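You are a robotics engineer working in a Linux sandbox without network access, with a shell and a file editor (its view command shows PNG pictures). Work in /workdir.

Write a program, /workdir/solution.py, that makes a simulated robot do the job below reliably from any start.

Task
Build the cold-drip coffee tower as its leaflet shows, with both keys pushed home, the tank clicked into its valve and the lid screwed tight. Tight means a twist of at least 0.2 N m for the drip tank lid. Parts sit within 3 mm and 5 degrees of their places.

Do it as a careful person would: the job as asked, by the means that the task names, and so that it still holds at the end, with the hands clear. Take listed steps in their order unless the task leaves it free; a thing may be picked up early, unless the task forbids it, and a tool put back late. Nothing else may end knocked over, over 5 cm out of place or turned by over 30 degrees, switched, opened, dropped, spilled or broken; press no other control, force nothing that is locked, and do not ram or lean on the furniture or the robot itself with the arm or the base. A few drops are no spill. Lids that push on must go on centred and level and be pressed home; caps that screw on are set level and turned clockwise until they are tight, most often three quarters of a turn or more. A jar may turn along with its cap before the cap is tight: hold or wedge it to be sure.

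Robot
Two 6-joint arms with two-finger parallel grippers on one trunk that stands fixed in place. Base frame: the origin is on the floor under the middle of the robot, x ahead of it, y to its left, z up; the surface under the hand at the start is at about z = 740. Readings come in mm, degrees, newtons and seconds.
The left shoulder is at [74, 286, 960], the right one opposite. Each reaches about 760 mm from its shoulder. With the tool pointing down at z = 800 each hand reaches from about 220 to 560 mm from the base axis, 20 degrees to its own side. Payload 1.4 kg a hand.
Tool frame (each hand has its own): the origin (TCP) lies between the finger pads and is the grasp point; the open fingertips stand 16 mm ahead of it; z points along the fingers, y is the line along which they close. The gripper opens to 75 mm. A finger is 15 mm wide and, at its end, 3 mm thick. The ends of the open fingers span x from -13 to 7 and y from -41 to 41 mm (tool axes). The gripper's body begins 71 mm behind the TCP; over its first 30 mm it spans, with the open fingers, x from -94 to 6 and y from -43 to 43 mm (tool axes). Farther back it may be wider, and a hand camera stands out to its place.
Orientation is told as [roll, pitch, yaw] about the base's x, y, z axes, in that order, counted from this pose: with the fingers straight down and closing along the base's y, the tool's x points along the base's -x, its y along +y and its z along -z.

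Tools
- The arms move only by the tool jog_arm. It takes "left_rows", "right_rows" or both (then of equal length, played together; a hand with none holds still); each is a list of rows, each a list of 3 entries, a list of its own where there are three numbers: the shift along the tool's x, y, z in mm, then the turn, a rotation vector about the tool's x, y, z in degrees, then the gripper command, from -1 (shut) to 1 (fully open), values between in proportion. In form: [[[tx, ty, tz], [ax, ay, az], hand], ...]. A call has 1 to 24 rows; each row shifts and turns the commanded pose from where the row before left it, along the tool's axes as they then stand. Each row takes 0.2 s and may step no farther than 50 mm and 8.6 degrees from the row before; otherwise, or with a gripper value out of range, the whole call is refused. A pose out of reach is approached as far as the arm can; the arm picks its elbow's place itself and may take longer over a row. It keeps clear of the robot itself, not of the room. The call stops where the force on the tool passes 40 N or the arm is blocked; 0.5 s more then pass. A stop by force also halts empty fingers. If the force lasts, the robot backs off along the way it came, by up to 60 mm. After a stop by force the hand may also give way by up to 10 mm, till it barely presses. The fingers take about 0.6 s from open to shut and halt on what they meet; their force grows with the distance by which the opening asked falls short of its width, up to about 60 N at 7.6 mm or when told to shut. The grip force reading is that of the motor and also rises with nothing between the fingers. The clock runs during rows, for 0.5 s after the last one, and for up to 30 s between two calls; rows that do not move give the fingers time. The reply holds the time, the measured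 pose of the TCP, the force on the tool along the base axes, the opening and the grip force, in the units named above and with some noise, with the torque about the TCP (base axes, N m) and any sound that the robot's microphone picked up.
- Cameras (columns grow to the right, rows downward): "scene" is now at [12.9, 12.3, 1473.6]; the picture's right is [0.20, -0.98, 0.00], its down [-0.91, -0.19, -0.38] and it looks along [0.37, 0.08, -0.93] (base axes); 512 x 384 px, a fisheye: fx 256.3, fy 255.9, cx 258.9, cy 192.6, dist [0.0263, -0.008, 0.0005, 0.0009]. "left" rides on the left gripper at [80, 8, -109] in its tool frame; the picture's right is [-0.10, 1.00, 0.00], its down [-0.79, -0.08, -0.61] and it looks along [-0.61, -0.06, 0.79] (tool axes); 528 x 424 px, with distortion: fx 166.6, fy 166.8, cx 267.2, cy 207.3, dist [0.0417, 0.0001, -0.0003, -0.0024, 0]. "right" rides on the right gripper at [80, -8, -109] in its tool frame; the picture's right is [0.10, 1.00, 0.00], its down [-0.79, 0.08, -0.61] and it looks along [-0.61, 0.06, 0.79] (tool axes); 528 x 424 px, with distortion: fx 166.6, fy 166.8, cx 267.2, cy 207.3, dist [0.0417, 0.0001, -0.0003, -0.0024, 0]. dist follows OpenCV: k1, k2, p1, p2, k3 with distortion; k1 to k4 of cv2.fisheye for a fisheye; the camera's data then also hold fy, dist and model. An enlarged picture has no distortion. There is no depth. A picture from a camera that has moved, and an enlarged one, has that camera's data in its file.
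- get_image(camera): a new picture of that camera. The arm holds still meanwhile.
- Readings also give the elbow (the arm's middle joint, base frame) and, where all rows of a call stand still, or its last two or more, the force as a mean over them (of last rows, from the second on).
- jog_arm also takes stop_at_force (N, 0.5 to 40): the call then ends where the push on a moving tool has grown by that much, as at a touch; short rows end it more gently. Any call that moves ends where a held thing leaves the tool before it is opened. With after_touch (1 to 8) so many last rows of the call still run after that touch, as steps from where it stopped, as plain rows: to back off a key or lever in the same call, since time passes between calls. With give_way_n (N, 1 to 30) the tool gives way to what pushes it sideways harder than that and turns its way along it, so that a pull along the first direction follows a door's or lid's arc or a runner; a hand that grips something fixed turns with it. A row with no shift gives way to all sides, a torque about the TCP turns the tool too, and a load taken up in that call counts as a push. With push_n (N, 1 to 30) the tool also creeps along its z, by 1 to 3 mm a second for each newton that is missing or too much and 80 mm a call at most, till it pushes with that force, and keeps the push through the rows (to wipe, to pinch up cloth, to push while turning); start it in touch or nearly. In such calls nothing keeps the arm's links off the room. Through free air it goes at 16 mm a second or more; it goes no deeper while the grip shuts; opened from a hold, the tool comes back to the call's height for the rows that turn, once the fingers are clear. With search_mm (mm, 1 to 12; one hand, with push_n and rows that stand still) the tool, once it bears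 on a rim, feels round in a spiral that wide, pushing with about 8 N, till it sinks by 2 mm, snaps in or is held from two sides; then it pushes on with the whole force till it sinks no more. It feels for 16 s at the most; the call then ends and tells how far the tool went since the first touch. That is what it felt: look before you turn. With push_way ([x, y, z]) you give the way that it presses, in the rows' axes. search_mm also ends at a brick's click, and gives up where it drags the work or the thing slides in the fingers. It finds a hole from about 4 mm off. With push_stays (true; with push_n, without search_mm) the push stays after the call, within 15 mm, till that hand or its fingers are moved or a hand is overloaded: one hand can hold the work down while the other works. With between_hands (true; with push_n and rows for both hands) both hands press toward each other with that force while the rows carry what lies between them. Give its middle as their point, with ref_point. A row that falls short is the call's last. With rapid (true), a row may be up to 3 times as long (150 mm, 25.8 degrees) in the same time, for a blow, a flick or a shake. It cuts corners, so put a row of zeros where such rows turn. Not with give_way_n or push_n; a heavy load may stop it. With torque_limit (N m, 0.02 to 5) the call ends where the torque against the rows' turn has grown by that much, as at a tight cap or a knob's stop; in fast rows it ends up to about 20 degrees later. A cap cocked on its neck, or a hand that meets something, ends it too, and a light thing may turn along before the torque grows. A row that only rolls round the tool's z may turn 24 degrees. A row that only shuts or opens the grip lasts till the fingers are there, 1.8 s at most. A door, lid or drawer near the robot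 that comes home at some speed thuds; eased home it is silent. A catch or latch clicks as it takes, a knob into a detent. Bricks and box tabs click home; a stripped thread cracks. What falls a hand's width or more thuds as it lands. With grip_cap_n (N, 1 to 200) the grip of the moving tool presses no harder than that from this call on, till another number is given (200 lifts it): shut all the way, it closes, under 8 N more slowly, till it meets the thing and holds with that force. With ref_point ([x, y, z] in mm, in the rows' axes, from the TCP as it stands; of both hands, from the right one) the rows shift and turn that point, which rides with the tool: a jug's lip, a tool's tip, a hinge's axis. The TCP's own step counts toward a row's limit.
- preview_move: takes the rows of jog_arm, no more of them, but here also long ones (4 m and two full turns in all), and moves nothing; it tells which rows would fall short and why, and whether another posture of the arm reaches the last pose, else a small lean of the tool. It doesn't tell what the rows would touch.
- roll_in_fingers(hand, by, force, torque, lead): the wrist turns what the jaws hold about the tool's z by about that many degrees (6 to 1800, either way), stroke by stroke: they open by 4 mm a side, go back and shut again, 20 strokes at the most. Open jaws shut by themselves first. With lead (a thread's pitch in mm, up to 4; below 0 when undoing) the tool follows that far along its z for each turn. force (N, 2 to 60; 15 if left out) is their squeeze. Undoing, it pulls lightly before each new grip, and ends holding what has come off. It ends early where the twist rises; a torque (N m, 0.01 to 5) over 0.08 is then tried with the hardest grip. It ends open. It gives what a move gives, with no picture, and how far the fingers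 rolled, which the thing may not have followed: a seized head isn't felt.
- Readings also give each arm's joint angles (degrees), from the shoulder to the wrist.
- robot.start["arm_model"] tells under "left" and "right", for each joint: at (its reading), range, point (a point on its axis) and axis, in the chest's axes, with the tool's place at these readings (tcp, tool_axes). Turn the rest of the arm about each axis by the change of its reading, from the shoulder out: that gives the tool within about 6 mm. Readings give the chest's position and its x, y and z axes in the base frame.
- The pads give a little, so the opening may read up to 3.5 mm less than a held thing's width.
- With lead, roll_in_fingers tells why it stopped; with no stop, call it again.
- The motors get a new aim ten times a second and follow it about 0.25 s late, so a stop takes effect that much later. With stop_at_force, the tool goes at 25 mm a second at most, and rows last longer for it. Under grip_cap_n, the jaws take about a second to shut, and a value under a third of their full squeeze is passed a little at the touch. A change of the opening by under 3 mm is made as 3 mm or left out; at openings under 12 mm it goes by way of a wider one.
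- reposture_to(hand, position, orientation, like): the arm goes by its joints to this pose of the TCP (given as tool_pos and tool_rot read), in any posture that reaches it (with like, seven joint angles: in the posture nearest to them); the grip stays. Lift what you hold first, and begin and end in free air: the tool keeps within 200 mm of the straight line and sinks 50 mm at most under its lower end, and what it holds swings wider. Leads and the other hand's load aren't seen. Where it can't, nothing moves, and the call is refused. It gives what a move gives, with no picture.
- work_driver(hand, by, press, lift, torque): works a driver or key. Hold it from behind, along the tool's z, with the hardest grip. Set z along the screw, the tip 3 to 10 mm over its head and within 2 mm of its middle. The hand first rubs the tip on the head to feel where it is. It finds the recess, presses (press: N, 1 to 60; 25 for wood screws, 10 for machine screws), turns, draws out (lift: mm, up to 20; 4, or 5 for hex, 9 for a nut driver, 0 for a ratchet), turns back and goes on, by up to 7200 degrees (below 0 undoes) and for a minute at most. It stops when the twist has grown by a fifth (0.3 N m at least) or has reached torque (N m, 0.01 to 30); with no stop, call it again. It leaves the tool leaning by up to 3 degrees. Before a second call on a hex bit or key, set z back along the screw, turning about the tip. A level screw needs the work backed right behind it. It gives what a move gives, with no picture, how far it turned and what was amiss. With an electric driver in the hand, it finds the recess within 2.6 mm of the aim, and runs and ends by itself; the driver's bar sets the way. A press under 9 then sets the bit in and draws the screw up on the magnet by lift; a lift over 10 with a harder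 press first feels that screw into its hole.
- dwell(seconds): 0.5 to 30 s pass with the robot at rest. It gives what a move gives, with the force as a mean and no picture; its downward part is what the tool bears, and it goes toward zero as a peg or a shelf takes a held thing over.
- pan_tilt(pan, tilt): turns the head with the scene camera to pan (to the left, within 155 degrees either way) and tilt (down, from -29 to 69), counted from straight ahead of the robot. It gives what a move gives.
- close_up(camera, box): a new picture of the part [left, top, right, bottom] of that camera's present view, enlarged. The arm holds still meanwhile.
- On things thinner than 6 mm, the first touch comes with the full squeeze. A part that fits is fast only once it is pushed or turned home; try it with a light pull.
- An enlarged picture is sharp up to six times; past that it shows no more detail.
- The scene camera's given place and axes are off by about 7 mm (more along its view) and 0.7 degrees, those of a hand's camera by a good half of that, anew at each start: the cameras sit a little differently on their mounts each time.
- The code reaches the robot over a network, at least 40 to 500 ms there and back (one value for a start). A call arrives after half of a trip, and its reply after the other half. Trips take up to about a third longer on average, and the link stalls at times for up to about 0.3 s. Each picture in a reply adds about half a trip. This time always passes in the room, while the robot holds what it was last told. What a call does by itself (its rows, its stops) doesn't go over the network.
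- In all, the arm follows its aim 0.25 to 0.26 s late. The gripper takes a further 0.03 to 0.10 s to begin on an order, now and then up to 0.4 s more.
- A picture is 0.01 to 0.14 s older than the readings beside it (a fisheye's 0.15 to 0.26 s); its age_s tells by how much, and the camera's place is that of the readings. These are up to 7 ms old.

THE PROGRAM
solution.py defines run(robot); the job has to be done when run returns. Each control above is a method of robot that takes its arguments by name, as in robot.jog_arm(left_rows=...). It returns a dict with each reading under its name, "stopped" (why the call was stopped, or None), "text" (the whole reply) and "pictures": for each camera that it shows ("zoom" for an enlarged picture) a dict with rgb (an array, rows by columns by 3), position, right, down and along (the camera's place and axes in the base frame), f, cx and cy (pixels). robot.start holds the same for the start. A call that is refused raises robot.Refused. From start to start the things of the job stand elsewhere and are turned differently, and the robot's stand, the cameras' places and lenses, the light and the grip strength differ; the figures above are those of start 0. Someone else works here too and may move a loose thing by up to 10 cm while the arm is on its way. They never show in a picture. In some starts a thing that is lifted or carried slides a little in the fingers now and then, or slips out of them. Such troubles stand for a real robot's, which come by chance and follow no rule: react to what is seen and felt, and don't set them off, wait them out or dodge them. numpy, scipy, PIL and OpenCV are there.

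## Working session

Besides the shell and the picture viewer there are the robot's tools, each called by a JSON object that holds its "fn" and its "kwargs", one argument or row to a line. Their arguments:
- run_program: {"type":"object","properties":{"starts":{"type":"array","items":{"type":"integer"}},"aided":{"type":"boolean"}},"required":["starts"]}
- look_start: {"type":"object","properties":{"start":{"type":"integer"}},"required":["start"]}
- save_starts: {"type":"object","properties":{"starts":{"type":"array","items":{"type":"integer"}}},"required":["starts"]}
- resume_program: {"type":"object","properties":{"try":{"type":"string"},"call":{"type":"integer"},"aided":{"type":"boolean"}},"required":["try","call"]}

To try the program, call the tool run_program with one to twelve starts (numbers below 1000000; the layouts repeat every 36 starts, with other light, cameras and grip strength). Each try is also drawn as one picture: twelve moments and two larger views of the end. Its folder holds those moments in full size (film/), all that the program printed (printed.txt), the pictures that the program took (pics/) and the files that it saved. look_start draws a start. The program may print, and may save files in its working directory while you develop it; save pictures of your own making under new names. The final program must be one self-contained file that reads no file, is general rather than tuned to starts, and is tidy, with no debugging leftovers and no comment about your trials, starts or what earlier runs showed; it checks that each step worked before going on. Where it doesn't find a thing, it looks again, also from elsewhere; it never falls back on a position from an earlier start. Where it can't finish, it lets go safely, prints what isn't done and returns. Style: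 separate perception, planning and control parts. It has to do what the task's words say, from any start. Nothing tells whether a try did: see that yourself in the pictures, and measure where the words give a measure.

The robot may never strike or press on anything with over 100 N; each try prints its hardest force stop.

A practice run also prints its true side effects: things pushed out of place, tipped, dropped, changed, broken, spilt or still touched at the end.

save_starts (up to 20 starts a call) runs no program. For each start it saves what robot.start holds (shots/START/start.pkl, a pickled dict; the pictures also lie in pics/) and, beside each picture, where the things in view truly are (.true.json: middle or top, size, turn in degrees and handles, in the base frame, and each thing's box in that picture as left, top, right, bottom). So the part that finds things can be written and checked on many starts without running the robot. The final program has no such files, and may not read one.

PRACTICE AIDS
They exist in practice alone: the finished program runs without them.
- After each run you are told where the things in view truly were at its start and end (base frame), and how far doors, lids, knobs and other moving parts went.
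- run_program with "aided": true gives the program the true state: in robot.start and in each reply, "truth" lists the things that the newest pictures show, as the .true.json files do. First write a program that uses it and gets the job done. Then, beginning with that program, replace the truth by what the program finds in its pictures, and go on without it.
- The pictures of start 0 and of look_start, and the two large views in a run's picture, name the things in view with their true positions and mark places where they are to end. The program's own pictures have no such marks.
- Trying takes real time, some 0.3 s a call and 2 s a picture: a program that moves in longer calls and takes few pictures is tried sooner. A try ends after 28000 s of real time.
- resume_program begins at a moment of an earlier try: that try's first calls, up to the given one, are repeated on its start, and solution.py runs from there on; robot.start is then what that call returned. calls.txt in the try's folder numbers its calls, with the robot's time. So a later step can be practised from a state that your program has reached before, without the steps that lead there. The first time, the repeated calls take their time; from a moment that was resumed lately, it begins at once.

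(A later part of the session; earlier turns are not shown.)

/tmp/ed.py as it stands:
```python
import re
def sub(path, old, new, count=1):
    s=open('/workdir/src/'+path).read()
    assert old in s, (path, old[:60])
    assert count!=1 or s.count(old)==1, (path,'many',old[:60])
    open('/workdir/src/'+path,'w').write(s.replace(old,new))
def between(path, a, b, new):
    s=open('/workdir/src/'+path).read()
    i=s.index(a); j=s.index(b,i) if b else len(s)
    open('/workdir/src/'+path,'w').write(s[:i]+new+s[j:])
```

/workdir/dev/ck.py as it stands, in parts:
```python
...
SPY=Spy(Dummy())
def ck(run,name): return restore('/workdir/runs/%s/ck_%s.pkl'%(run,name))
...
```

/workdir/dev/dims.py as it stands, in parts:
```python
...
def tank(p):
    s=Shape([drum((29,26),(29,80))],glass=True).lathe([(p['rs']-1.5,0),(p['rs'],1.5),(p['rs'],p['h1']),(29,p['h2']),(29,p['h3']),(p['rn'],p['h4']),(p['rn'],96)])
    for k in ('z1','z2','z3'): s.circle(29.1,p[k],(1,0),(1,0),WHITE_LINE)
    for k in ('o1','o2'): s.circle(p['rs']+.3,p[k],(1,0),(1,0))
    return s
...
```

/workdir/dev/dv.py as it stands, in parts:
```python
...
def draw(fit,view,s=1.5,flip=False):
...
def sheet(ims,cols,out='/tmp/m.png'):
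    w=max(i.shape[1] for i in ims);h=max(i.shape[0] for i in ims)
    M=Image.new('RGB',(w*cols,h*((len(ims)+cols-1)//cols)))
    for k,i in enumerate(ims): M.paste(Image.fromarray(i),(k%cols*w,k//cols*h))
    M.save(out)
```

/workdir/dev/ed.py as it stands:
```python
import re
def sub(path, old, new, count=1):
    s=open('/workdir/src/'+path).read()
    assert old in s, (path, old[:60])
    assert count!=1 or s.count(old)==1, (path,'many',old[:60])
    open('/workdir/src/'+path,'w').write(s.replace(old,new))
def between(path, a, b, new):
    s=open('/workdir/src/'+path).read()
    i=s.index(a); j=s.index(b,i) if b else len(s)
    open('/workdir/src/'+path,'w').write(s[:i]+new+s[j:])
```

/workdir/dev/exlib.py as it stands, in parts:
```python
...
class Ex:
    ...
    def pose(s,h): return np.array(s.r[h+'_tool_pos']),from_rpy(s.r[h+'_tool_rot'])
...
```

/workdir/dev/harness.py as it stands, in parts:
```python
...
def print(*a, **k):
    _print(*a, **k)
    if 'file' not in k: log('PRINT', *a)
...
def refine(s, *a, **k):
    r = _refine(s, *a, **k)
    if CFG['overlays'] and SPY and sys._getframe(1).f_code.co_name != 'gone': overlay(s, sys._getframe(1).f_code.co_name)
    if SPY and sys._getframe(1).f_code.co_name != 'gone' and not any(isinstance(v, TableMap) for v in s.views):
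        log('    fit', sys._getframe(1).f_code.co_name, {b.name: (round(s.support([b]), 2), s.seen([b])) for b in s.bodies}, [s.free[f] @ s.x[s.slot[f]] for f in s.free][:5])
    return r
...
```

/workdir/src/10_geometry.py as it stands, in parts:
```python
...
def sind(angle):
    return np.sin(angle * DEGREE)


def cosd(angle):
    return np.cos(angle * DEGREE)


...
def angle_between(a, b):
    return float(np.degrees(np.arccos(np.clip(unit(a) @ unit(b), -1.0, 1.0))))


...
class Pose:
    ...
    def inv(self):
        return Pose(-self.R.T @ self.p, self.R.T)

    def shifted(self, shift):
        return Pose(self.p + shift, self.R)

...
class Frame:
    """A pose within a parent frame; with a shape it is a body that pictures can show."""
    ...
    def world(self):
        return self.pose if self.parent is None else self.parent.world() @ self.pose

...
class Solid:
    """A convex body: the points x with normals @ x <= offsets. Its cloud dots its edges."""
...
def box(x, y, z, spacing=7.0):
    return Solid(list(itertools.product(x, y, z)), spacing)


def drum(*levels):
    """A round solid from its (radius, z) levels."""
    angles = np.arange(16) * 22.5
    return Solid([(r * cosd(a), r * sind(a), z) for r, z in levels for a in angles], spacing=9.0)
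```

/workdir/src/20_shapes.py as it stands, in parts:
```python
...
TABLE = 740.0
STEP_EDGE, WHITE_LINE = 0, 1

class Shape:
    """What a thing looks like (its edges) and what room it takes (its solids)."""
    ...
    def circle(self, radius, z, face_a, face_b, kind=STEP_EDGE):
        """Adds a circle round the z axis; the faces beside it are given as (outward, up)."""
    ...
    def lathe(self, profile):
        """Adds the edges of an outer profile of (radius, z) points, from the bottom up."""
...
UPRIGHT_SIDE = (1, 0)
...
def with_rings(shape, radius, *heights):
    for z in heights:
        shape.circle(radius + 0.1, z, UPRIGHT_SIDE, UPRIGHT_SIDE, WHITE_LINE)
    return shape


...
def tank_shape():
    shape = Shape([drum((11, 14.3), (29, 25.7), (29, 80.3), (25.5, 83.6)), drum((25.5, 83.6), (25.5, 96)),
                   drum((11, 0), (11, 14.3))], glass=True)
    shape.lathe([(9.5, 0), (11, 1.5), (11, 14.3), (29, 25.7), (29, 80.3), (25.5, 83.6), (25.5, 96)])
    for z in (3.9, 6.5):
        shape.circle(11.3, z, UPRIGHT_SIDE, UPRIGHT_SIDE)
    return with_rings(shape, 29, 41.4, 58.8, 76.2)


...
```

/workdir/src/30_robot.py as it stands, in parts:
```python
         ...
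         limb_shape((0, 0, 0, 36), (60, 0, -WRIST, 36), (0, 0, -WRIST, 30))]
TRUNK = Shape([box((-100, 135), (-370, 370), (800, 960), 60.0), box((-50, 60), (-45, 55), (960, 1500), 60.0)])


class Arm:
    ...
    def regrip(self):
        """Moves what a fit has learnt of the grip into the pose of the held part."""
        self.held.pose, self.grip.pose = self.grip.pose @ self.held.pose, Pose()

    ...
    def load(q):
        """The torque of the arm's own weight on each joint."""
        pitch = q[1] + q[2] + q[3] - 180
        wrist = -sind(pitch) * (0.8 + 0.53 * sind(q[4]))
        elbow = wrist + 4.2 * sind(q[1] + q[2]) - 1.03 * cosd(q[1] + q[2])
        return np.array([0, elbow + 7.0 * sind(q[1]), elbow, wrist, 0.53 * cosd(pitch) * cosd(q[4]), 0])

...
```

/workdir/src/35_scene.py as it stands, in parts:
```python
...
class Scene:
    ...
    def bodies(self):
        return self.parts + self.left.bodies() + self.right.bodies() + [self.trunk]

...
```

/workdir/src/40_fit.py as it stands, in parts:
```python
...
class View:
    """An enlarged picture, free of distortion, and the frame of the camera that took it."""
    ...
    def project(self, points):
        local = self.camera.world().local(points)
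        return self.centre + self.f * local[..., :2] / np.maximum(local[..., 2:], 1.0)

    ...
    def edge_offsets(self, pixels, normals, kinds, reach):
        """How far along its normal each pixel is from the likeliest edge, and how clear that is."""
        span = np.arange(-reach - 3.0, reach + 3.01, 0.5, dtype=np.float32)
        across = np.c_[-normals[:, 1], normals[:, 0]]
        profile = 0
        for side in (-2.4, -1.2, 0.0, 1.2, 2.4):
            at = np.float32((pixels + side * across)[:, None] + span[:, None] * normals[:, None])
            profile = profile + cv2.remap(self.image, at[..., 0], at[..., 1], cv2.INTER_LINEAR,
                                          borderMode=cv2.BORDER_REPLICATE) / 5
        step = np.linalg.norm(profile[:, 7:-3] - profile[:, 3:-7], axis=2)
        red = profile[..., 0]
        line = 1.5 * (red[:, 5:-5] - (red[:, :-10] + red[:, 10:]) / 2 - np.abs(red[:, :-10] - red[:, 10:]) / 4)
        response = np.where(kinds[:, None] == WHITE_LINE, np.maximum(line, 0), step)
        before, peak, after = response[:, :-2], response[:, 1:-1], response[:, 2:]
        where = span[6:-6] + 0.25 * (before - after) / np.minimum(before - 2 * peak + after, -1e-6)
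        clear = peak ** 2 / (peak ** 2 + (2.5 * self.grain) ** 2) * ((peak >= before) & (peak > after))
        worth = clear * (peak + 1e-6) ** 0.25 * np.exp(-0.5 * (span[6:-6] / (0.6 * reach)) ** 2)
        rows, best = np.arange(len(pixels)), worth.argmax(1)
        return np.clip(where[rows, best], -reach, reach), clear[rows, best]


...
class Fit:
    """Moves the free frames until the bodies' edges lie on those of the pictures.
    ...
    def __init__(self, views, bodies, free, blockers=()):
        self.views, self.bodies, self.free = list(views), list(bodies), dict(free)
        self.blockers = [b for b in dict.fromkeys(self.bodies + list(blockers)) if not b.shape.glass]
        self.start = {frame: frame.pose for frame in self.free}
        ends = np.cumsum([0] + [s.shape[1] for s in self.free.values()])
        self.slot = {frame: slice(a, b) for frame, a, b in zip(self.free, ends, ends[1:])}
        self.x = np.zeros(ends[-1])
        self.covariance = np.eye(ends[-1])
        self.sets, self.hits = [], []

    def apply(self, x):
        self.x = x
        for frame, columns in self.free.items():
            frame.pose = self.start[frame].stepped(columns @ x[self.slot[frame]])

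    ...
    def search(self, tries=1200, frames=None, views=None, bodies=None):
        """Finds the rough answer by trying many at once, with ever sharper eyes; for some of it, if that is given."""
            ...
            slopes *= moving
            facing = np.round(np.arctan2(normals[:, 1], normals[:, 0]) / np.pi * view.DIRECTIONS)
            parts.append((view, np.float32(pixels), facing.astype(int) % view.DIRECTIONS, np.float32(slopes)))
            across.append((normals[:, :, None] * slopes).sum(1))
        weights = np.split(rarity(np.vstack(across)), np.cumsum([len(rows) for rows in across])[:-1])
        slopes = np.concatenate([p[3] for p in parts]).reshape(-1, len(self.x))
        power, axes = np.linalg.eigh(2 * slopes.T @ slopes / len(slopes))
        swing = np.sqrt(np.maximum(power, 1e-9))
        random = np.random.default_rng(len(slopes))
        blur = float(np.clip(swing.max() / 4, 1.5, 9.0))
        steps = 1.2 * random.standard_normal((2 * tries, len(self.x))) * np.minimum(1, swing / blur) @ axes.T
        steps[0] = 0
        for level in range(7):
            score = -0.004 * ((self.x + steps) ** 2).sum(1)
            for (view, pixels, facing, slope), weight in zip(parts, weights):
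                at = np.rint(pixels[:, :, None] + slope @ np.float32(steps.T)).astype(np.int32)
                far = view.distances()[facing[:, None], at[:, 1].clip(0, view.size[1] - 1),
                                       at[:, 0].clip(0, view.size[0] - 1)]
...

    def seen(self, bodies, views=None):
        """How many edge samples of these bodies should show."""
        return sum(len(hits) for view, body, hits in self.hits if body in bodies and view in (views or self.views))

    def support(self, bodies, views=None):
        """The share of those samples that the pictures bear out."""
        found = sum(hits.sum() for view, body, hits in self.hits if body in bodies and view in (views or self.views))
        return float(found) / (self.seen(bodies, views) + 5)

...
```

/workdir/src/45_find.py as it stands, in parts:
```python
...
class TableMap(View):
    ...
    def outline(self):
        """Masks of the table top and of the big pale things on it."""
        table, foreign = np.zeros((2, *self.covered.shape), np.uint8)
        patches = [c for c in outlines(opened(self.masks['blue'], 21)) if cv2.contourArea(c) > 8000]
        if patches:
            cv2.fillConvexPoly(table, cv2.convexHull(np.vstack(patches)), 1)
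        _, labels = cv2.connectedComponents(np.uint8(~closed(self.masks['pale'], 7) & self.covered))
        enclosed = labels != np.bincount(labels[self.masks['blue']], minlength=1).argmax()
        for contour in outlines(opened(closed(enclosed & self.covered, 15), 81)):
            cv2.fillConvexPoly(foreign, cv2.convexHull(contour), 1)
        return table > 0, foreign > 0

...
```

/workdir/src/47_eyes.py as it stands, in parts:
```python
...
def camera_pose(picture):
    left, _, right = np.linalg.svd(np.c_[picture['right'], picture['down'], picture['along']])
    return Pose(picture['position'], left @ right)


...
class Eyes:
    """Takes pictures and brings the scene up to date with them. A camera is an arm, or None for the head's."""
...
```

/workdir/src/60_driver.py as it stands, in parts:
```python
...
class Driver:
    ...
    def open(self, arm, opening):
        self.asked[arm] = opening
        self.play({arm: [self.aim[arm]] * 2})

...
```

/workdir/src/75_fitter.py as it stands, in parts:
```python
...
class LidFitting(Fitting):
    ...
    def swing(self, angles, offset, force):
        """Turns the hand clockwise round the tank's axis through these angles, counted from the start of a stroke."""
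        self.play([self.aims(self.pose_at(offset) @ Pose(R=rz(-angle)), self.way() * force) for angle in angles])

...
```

View /tmp/m.png

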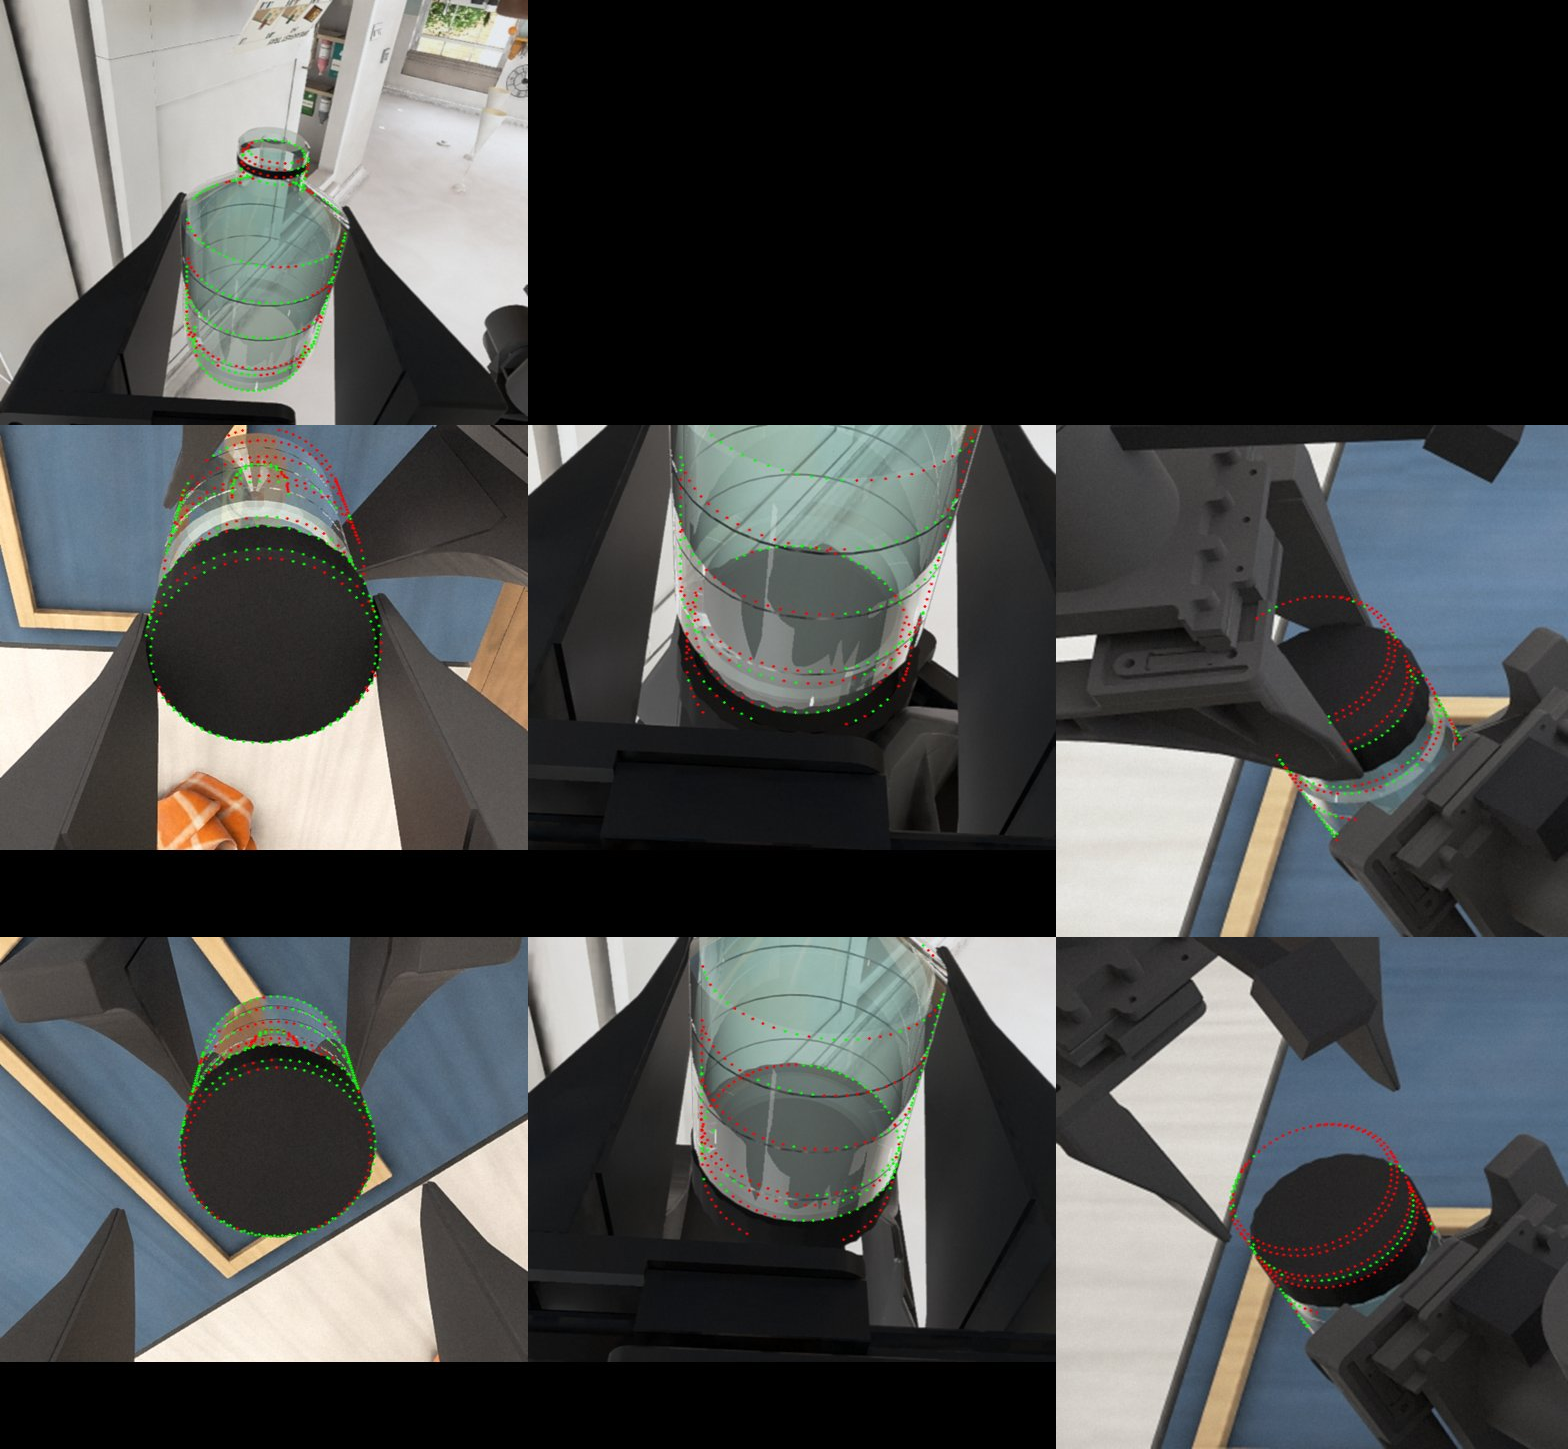

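```bash
cd /workdir && export OMP_NUM_THREADS=1 && cp -r src /tmp/src_bak1 && python3 - <<'E'
exec(open('/workdir/dev/ed.py').read())
sub('20_shapes.py',"STEP_EDGE, WHITE_LINE = 0, 1","STEP_EDGE, THIN_LINE = 0, 1")
sub('20_shapes.py',"""    for z in heights:
        shape.circle(radius + 0.1, z, UPRIGHT_SIDE, UPRIGHT_SIDE, WHITE_LINE)
""","""    \"\"\"Adds lines round a glass, whose far halves show through it.\"\"\"
    for z in heights:
        shape.circle(radius + 0.1, z, UPRIGHT_SIDE, (-1, 0), THIN_LINE)
""")
sub('40_fit.py',"""        line = 1.5 * (red[:, 5:-5] - (red[:, :-10] + red[:, 10:]) / 2 - np.abs(red[:, :-10] - red[:, 10:]) / 4)
        response = np.where(kinds[:, None] == WHITE_LINE, np.maximum(line, 0), step)""",
"""        line = 1.5 * (np.abs(red[:, 5:-5] - (red[:, :-10] + red[:, 10:]) / 2) - np.abs(red[:, :-10] - red[:, 10:]) / 4)
        response = np.where(kinds[:, None] == THIN_LINE, np.maximum(line, 0), step)""")
sub('30_robot.py',"""TRUNK = Shape([box((-100, 135), (-370, 370), (800, 960), 60.0), box((-50, 60), (-45, 55), (960, 1500), 60.0)])
""","""
# The room that the robot keeps free round its beam, its head's mast and the arms' posts; it hides nothing.
TRUNK = Shape([box((-100, 174), (-430, 430), (780, 883), 60.0), box((-60, 30), (-55, 60), (880, 1500), 60.0),
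               *[Solid(drum((68, 880), (68, 1018)).corners + (64, y, 0), 40.0) for y in (300, -300)]], glass=True)
""")
sub('45_find.py',"""            cv2.fillConvexPoly(foreign, cv2.convexHull(contour), 1)
""","""            if np.ptp(contour, axis=0).max() * self.SCALE > 120:
                cv2.fillConvexPoly(foreign, cv2.convexHull(contour), 1)
""")
E
cat > /tmp/t9.py <<'E'
exec(open('/workdir/dev/ck.py').read())
import json
def pic(run,n):
    j=json.load(open('/workdir/runs/%s/pics/%03d_zoom.json'%(run,n)));j['rgb']=np.array(Image.open('/workdir/runs/%s/pics/%03d_zoom.png'%(run,n)).convert('RGB'));return j
print(sorted(f for f in os.listdir('/workdir/runs/024_start3/pics') if f.endswith('png') and 660<int(f[:3])<812))
E
timeout 100 python3 /tmp/t9.py; sed -n '684,697p' runs/024_start3/calls.txt | cut -c1-150
```

```text
['663_zoom.png', '664_zoom.png', '665_zoom.png', '668_zoom.png', '675_zoom.png', '678_zoom.png', '680_zoom.png', '681_zoom.png', '682_zoom.png', '684_zoom.png', '685_zoom.png', '686_zoom.png', '694_zoom.png', '695_zoom.png', '696_zoom.png', '701_zoom.png', '702_zoom.png', '703_zoom.png', '705_zoom.png', '711_zoom.png', '714_zoom.png', '722_zoom.png', '728_zoom.png', '733_zoom.png', '739_zoom.png', '745_zoom.png', '747_zoom.png', '748_zoom.png', '749_zoom.png', '750_zoom.png', '752_zoom.png', '753_zoom.png', '754_zoom.png']
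684 1380.2 s jog_arm
685 1384.6 s jog_arm
686 1384.9 s close_up
687 1390.6 s jog_arm
688 1390.9 s close_up
689 1391.4 s close_up
690 1391.9 s close_up
691 1392.3 s close_up
692 1395.2 s jog_arm
693 1395.5 s close_up
694 1396.0 s close_up
695 1396.4 s close_up
696 1397.8 s jog_arm
697 1398.8 s jog_arm
```

```bash
cd /workdir && export OMP_NUM_THREADS=1 && cat >> dev/ck.py <<'E'
def pic(run,call):
    calls=[int(l.split()[0]) for l in open('/workdir/runs/%s/calls.txt'%run) if 'close_up' in l]
    files=sorted((f for f in os.listdir('/workdir/runs/%s/pics'%run) if f.endswith('zoom.png')),key=lambda f:int(f.split('_')[0]))
    f='/workdir/runs/%s/pics/'%run+files[calls.index(call)]
    j=json.load(open(f[:-3]+'json'));j['rgb']=np.array(Image.open(f).convert('RGB'));return j
def hand_view(run,call,arm):
    p=pic(run,call);return View(p,Frame(arm.reading.inv()@camera_pose(p),arm.mount))
E
cat > /tmp/t9.py <<'E'
exec(open('/workdir/dev/ck.py').read())
run='024_start3'
job=ck(run,'17p')['job'];s=job.scene;arm=s.right;tank=arm.held
print(len([l for l in open('/workdir/runs/%s/calls.txt'%run) if 'close_up' in l]),len([f for f in os.listdir('/workdir/runs/%s/pics'%run) if f.endswith('zoom.png')]))
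views=[hand_view(run,686,arm),hand_view(run,690,arm)]
ims=[];p0=tank.pose
for d in ((0,0,0),(5,0,0),(-5,0,0),(0,0,5),(0,0,-5)):
    tank.pose=p0.shifted(np.array(d,float))
    fit=Fit(views[:1],[tank],{arm.grip:Eyes.SLIDE},s.bodies()).search(2000).refine();arm.regrip()
    g=tank.pose.inv();print(d,'%.2f'%fit.support([tank]),g.p,angle_between(g.R[:,2],-Z),g.R[:,1])
    if len(ims)<2: ims.append(draw(fit,views[0],1.5))
sheet(ims,2)
E
timeout 100 python3 /tmp/t9.py
```

```text
344 344
(0, 0, 0) 0.66 [-4.5  1.  31.8] 89.63214414972367 [-0.  1. -0.]
(5, 0, 0) 0.67 [-4.4  1.  31.8] 89.63433047539287 [-0.  1. -0.]
(-5, 0, 0) 0.54 [-7.7  0.4 28. ] 91.26097051071712 [-0.  1.  0.]
(0, 0, 5) 0.55 [-8.4  0.6 27.5] 91.10918818449116 [-0.  1. -0.]
(0, 0, -5) 0.67 [-4.4  1.  31.8] 89.62990551766485 [-0.  1. -0.]
```

View /tmp/m.png

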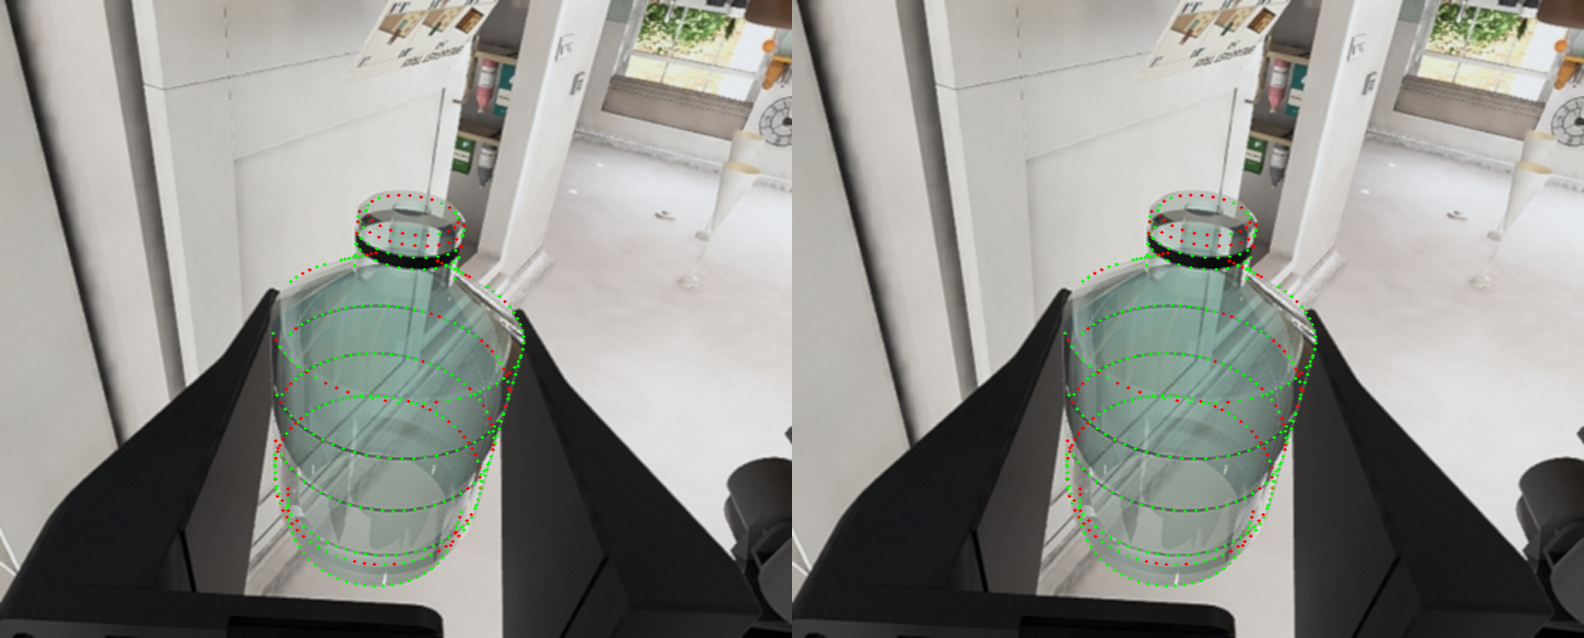

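```bash
cd /workdir && export OMP_NUM_THREADS=1 && cat > /tmp/t9.py <<'E'
exec(open('/workdir/dev/ck.py').read())
run='024_start3'
job=ck(run,'17p')['job'];s=job.scene;arm=s.right;tank=arm.held
v=hand_view(run,686,arm)
fit=Fit([v],[tank],{arm.grip:Eyes.SLIDE},s.bodies()).search(2000).refine();arm.regrip()
c=v.project(tank.world()(Z*8)).astype(int);S=7
im=cv2.resize(v.rgb[c[1]-45:c[1]+55,c[0]-55:c[0]+55],None,fx=S,fy=S,interpolation=cv2.INTER_CUBIC);im2=im.copy()
a=np.arange(0,360,10)
for z,r,col in ((0,10,(255,0,0)),(4,11,(0,255,0)),(8,11.3,(0,0,255)),(12,11.3,(255,0,255)),(14.3,11,(255,255,0))):
    for q in v.project(tank.world()(np.c_[r*cosd(a),r*sind(a),0*a+z])): cv2.circle(im2,tuple(np.int32((q-c+(55,45)+.5)*S)),2,col,-1)
ims=[im,im2]
for n in (664,805,806):
    p=pic(run,n);ims.append(cv2.resize(p['rgb'],None,fx=1.4,fy=1.4,interpolation=cv2.INTER_CUBIC)[:700])
sheet(ims[:4],2)
for st in (0,1,3,5):
    for t in json.load(open(glob.glob('/workdir/shots/%d/pics/*scene.true.json'%st)[0])):
        if 'tank' in t['name']: print(st,t)
E
timeout 100 python3 /tmp/t9.py
```

```text
Traceback (most recent call last):
  File "/tmp/t9.py", line 17, in <module>
    if 'tank' in t['name']: print(st,t)
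                 ~^^^^^^^^
TypeError: string indices must be integers, not 'str'
```

View /tmp/m.png

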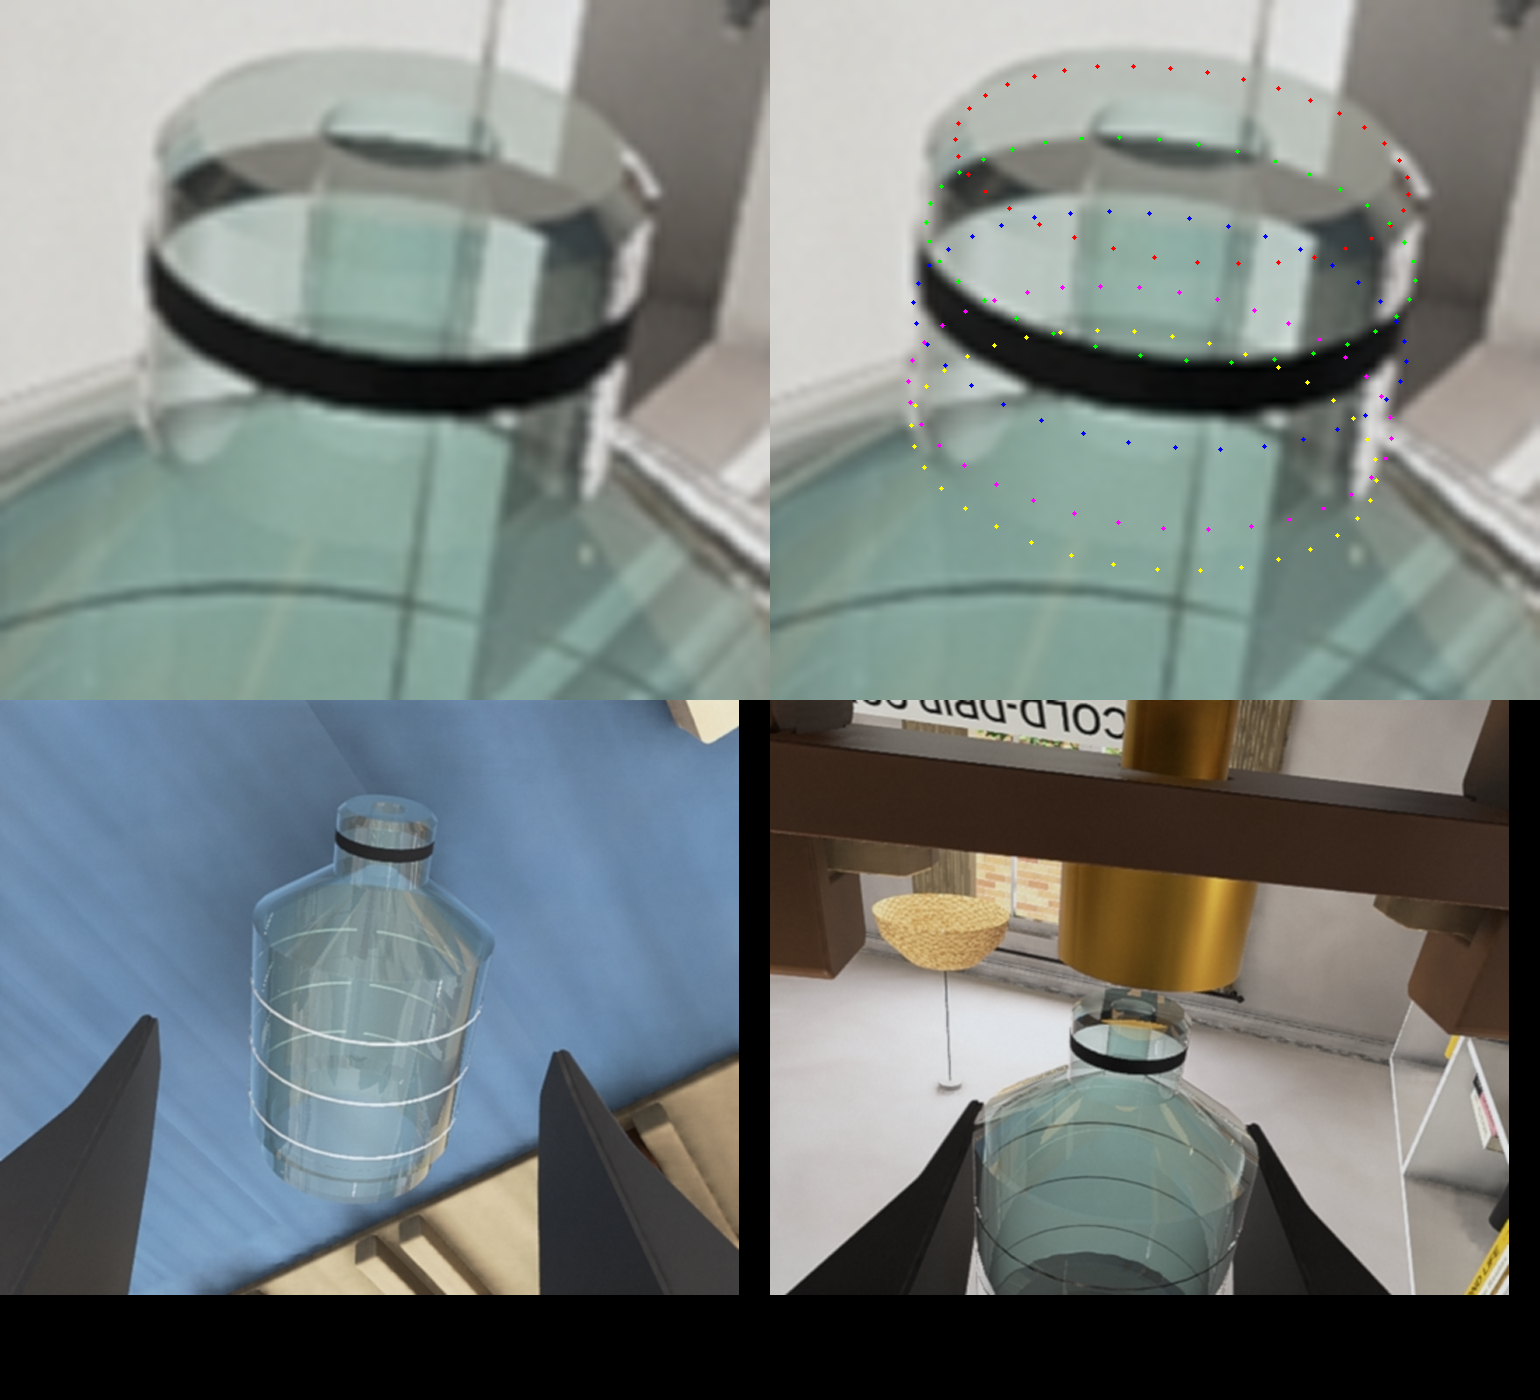

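```bash
cd /workdir && export OMP_NUM_THREADS=1 && python3 - <<'E'
exec(open('/workdir/dev/ed.py').read())
sub('20_shapes.py',"shape.lathe([(9.5, 0), (11, 1.5), (11, 14.3),","shape.lathe([(11, 0), (11, 14.3),")
sub('20_shapes.py',"shape.circle(11.3, z, UPRIGHT_SIDE, UPRIGHT_SIDE)","shape.circle(11.3, z, UPRIGHT_SIDE, (-1, 0))")
sub('40_fit.py',"        self.sets, self.hits = [], []\n","        self.sets, self.hits = [], []\n        self.random = np.random.default_rng(0)\n")
sub('40_fit.py',"        random = np.random.default_rng(len(slopes))\n        blur = float(np.clip(swing.max() / 4, 1.5, 9.0))","        random, blur = self.random, float(np.clip(swing.max() / 4, 1.5, 9.0))")
sub('40_fit.py','''    def seen(self, bodies, views=None):''','''    def best_of(self, attempts, bodies):
        """Solves it once from the start and then by searches from all round; keeps what is borne out best."""
        answers = []
        for turn in range(attempts):
            self.apply(0.8 * self.random.standard_normal(len(self.x)) * (turn > 1))
            (self.search(800) if turn else self).refine()
            answers.append((self.support(bodies) - 0.004 * self.x @ self.x, self.x, self.hits))
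        _, x, self.hits = max(answers, key=lambda a: a[0])
        self.apply(x)
        return self

    def seen(self, bodies, views=None):''')
E
cat > /tmp/t9.py <<'E'
exec(open('/workdir/dev/ck.py').read())
run='024_start3'
job=ck(run,'17p')['job'];s=job.scene;arm=s.right;tank=arm.held
views=[hand_view(run,686,arm),hand_view(run,690,arm)]
ims=[];p0=tank.pose;SPY=None
for d in ((0,0,0),(5,0,0),(-5,0,0),(0,0,5),(0,0,-5),(-4,0,4)):
  for n in (2,4):
    tank.pose=p0.shifted(np.array(d,float));t=time.time()
    fit=Fit(views[:1],[tank],{arm.grip:Eyes.SLIDE},s.bodies()).best_of(n,[tank]);arm.regrip()
    g=tank.pose.inv();print(d,n,'%.2f'%fit.support([tank]),g.p,'%.1f'%angle_between(g.R[:,2],-Z),'%.1fs'%(time.time()-t))
E
timeout 100 python3 /tmp/t9.py
```

```text
(0, 0, 0) 2 0.71 [-4.6  1.  31.6] 89.6 0.2s
(0, 0, 0) 4 0.71 [-4.6  1.  31.6] 89.6 0.3s
(5, 0, 0) 2 0.70 [-4.5  1.  31.7] 89.6 0.1s
(5, 0, 0) 4 0.71 [-4.5  1.  31.7] 89.6 0.3s
(-5, 0, 0) 2 0.67 [-4.6  0.9 31.6] 89.6 0.1s
(-5, 0, 0) 4 0.71 [-4.6  1.  31.6] 89.6 0.2s
(0, 0, 5) 2 0.72 [-4.6  1.  31.6] 89.6 0.1s
(0, 0, 5) 4 0.72 [-4.6  1.  31.6] 89.6 0.3s
(0, 0, -5) 2 0.69 [-4.5  1.  31.7] 89.6 0.1s
(0, 0, -5) 4 0.70 [-4.5  1.  31.7] 89.6 0.3s
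(-4, 0, 4) 2 0.54 [-7.9  0.5 26.8] 92.3 0.1s
(-4, 0, 4) 4 0.54 [-7.9  0.5 26.8] 92.3 0.3s
```

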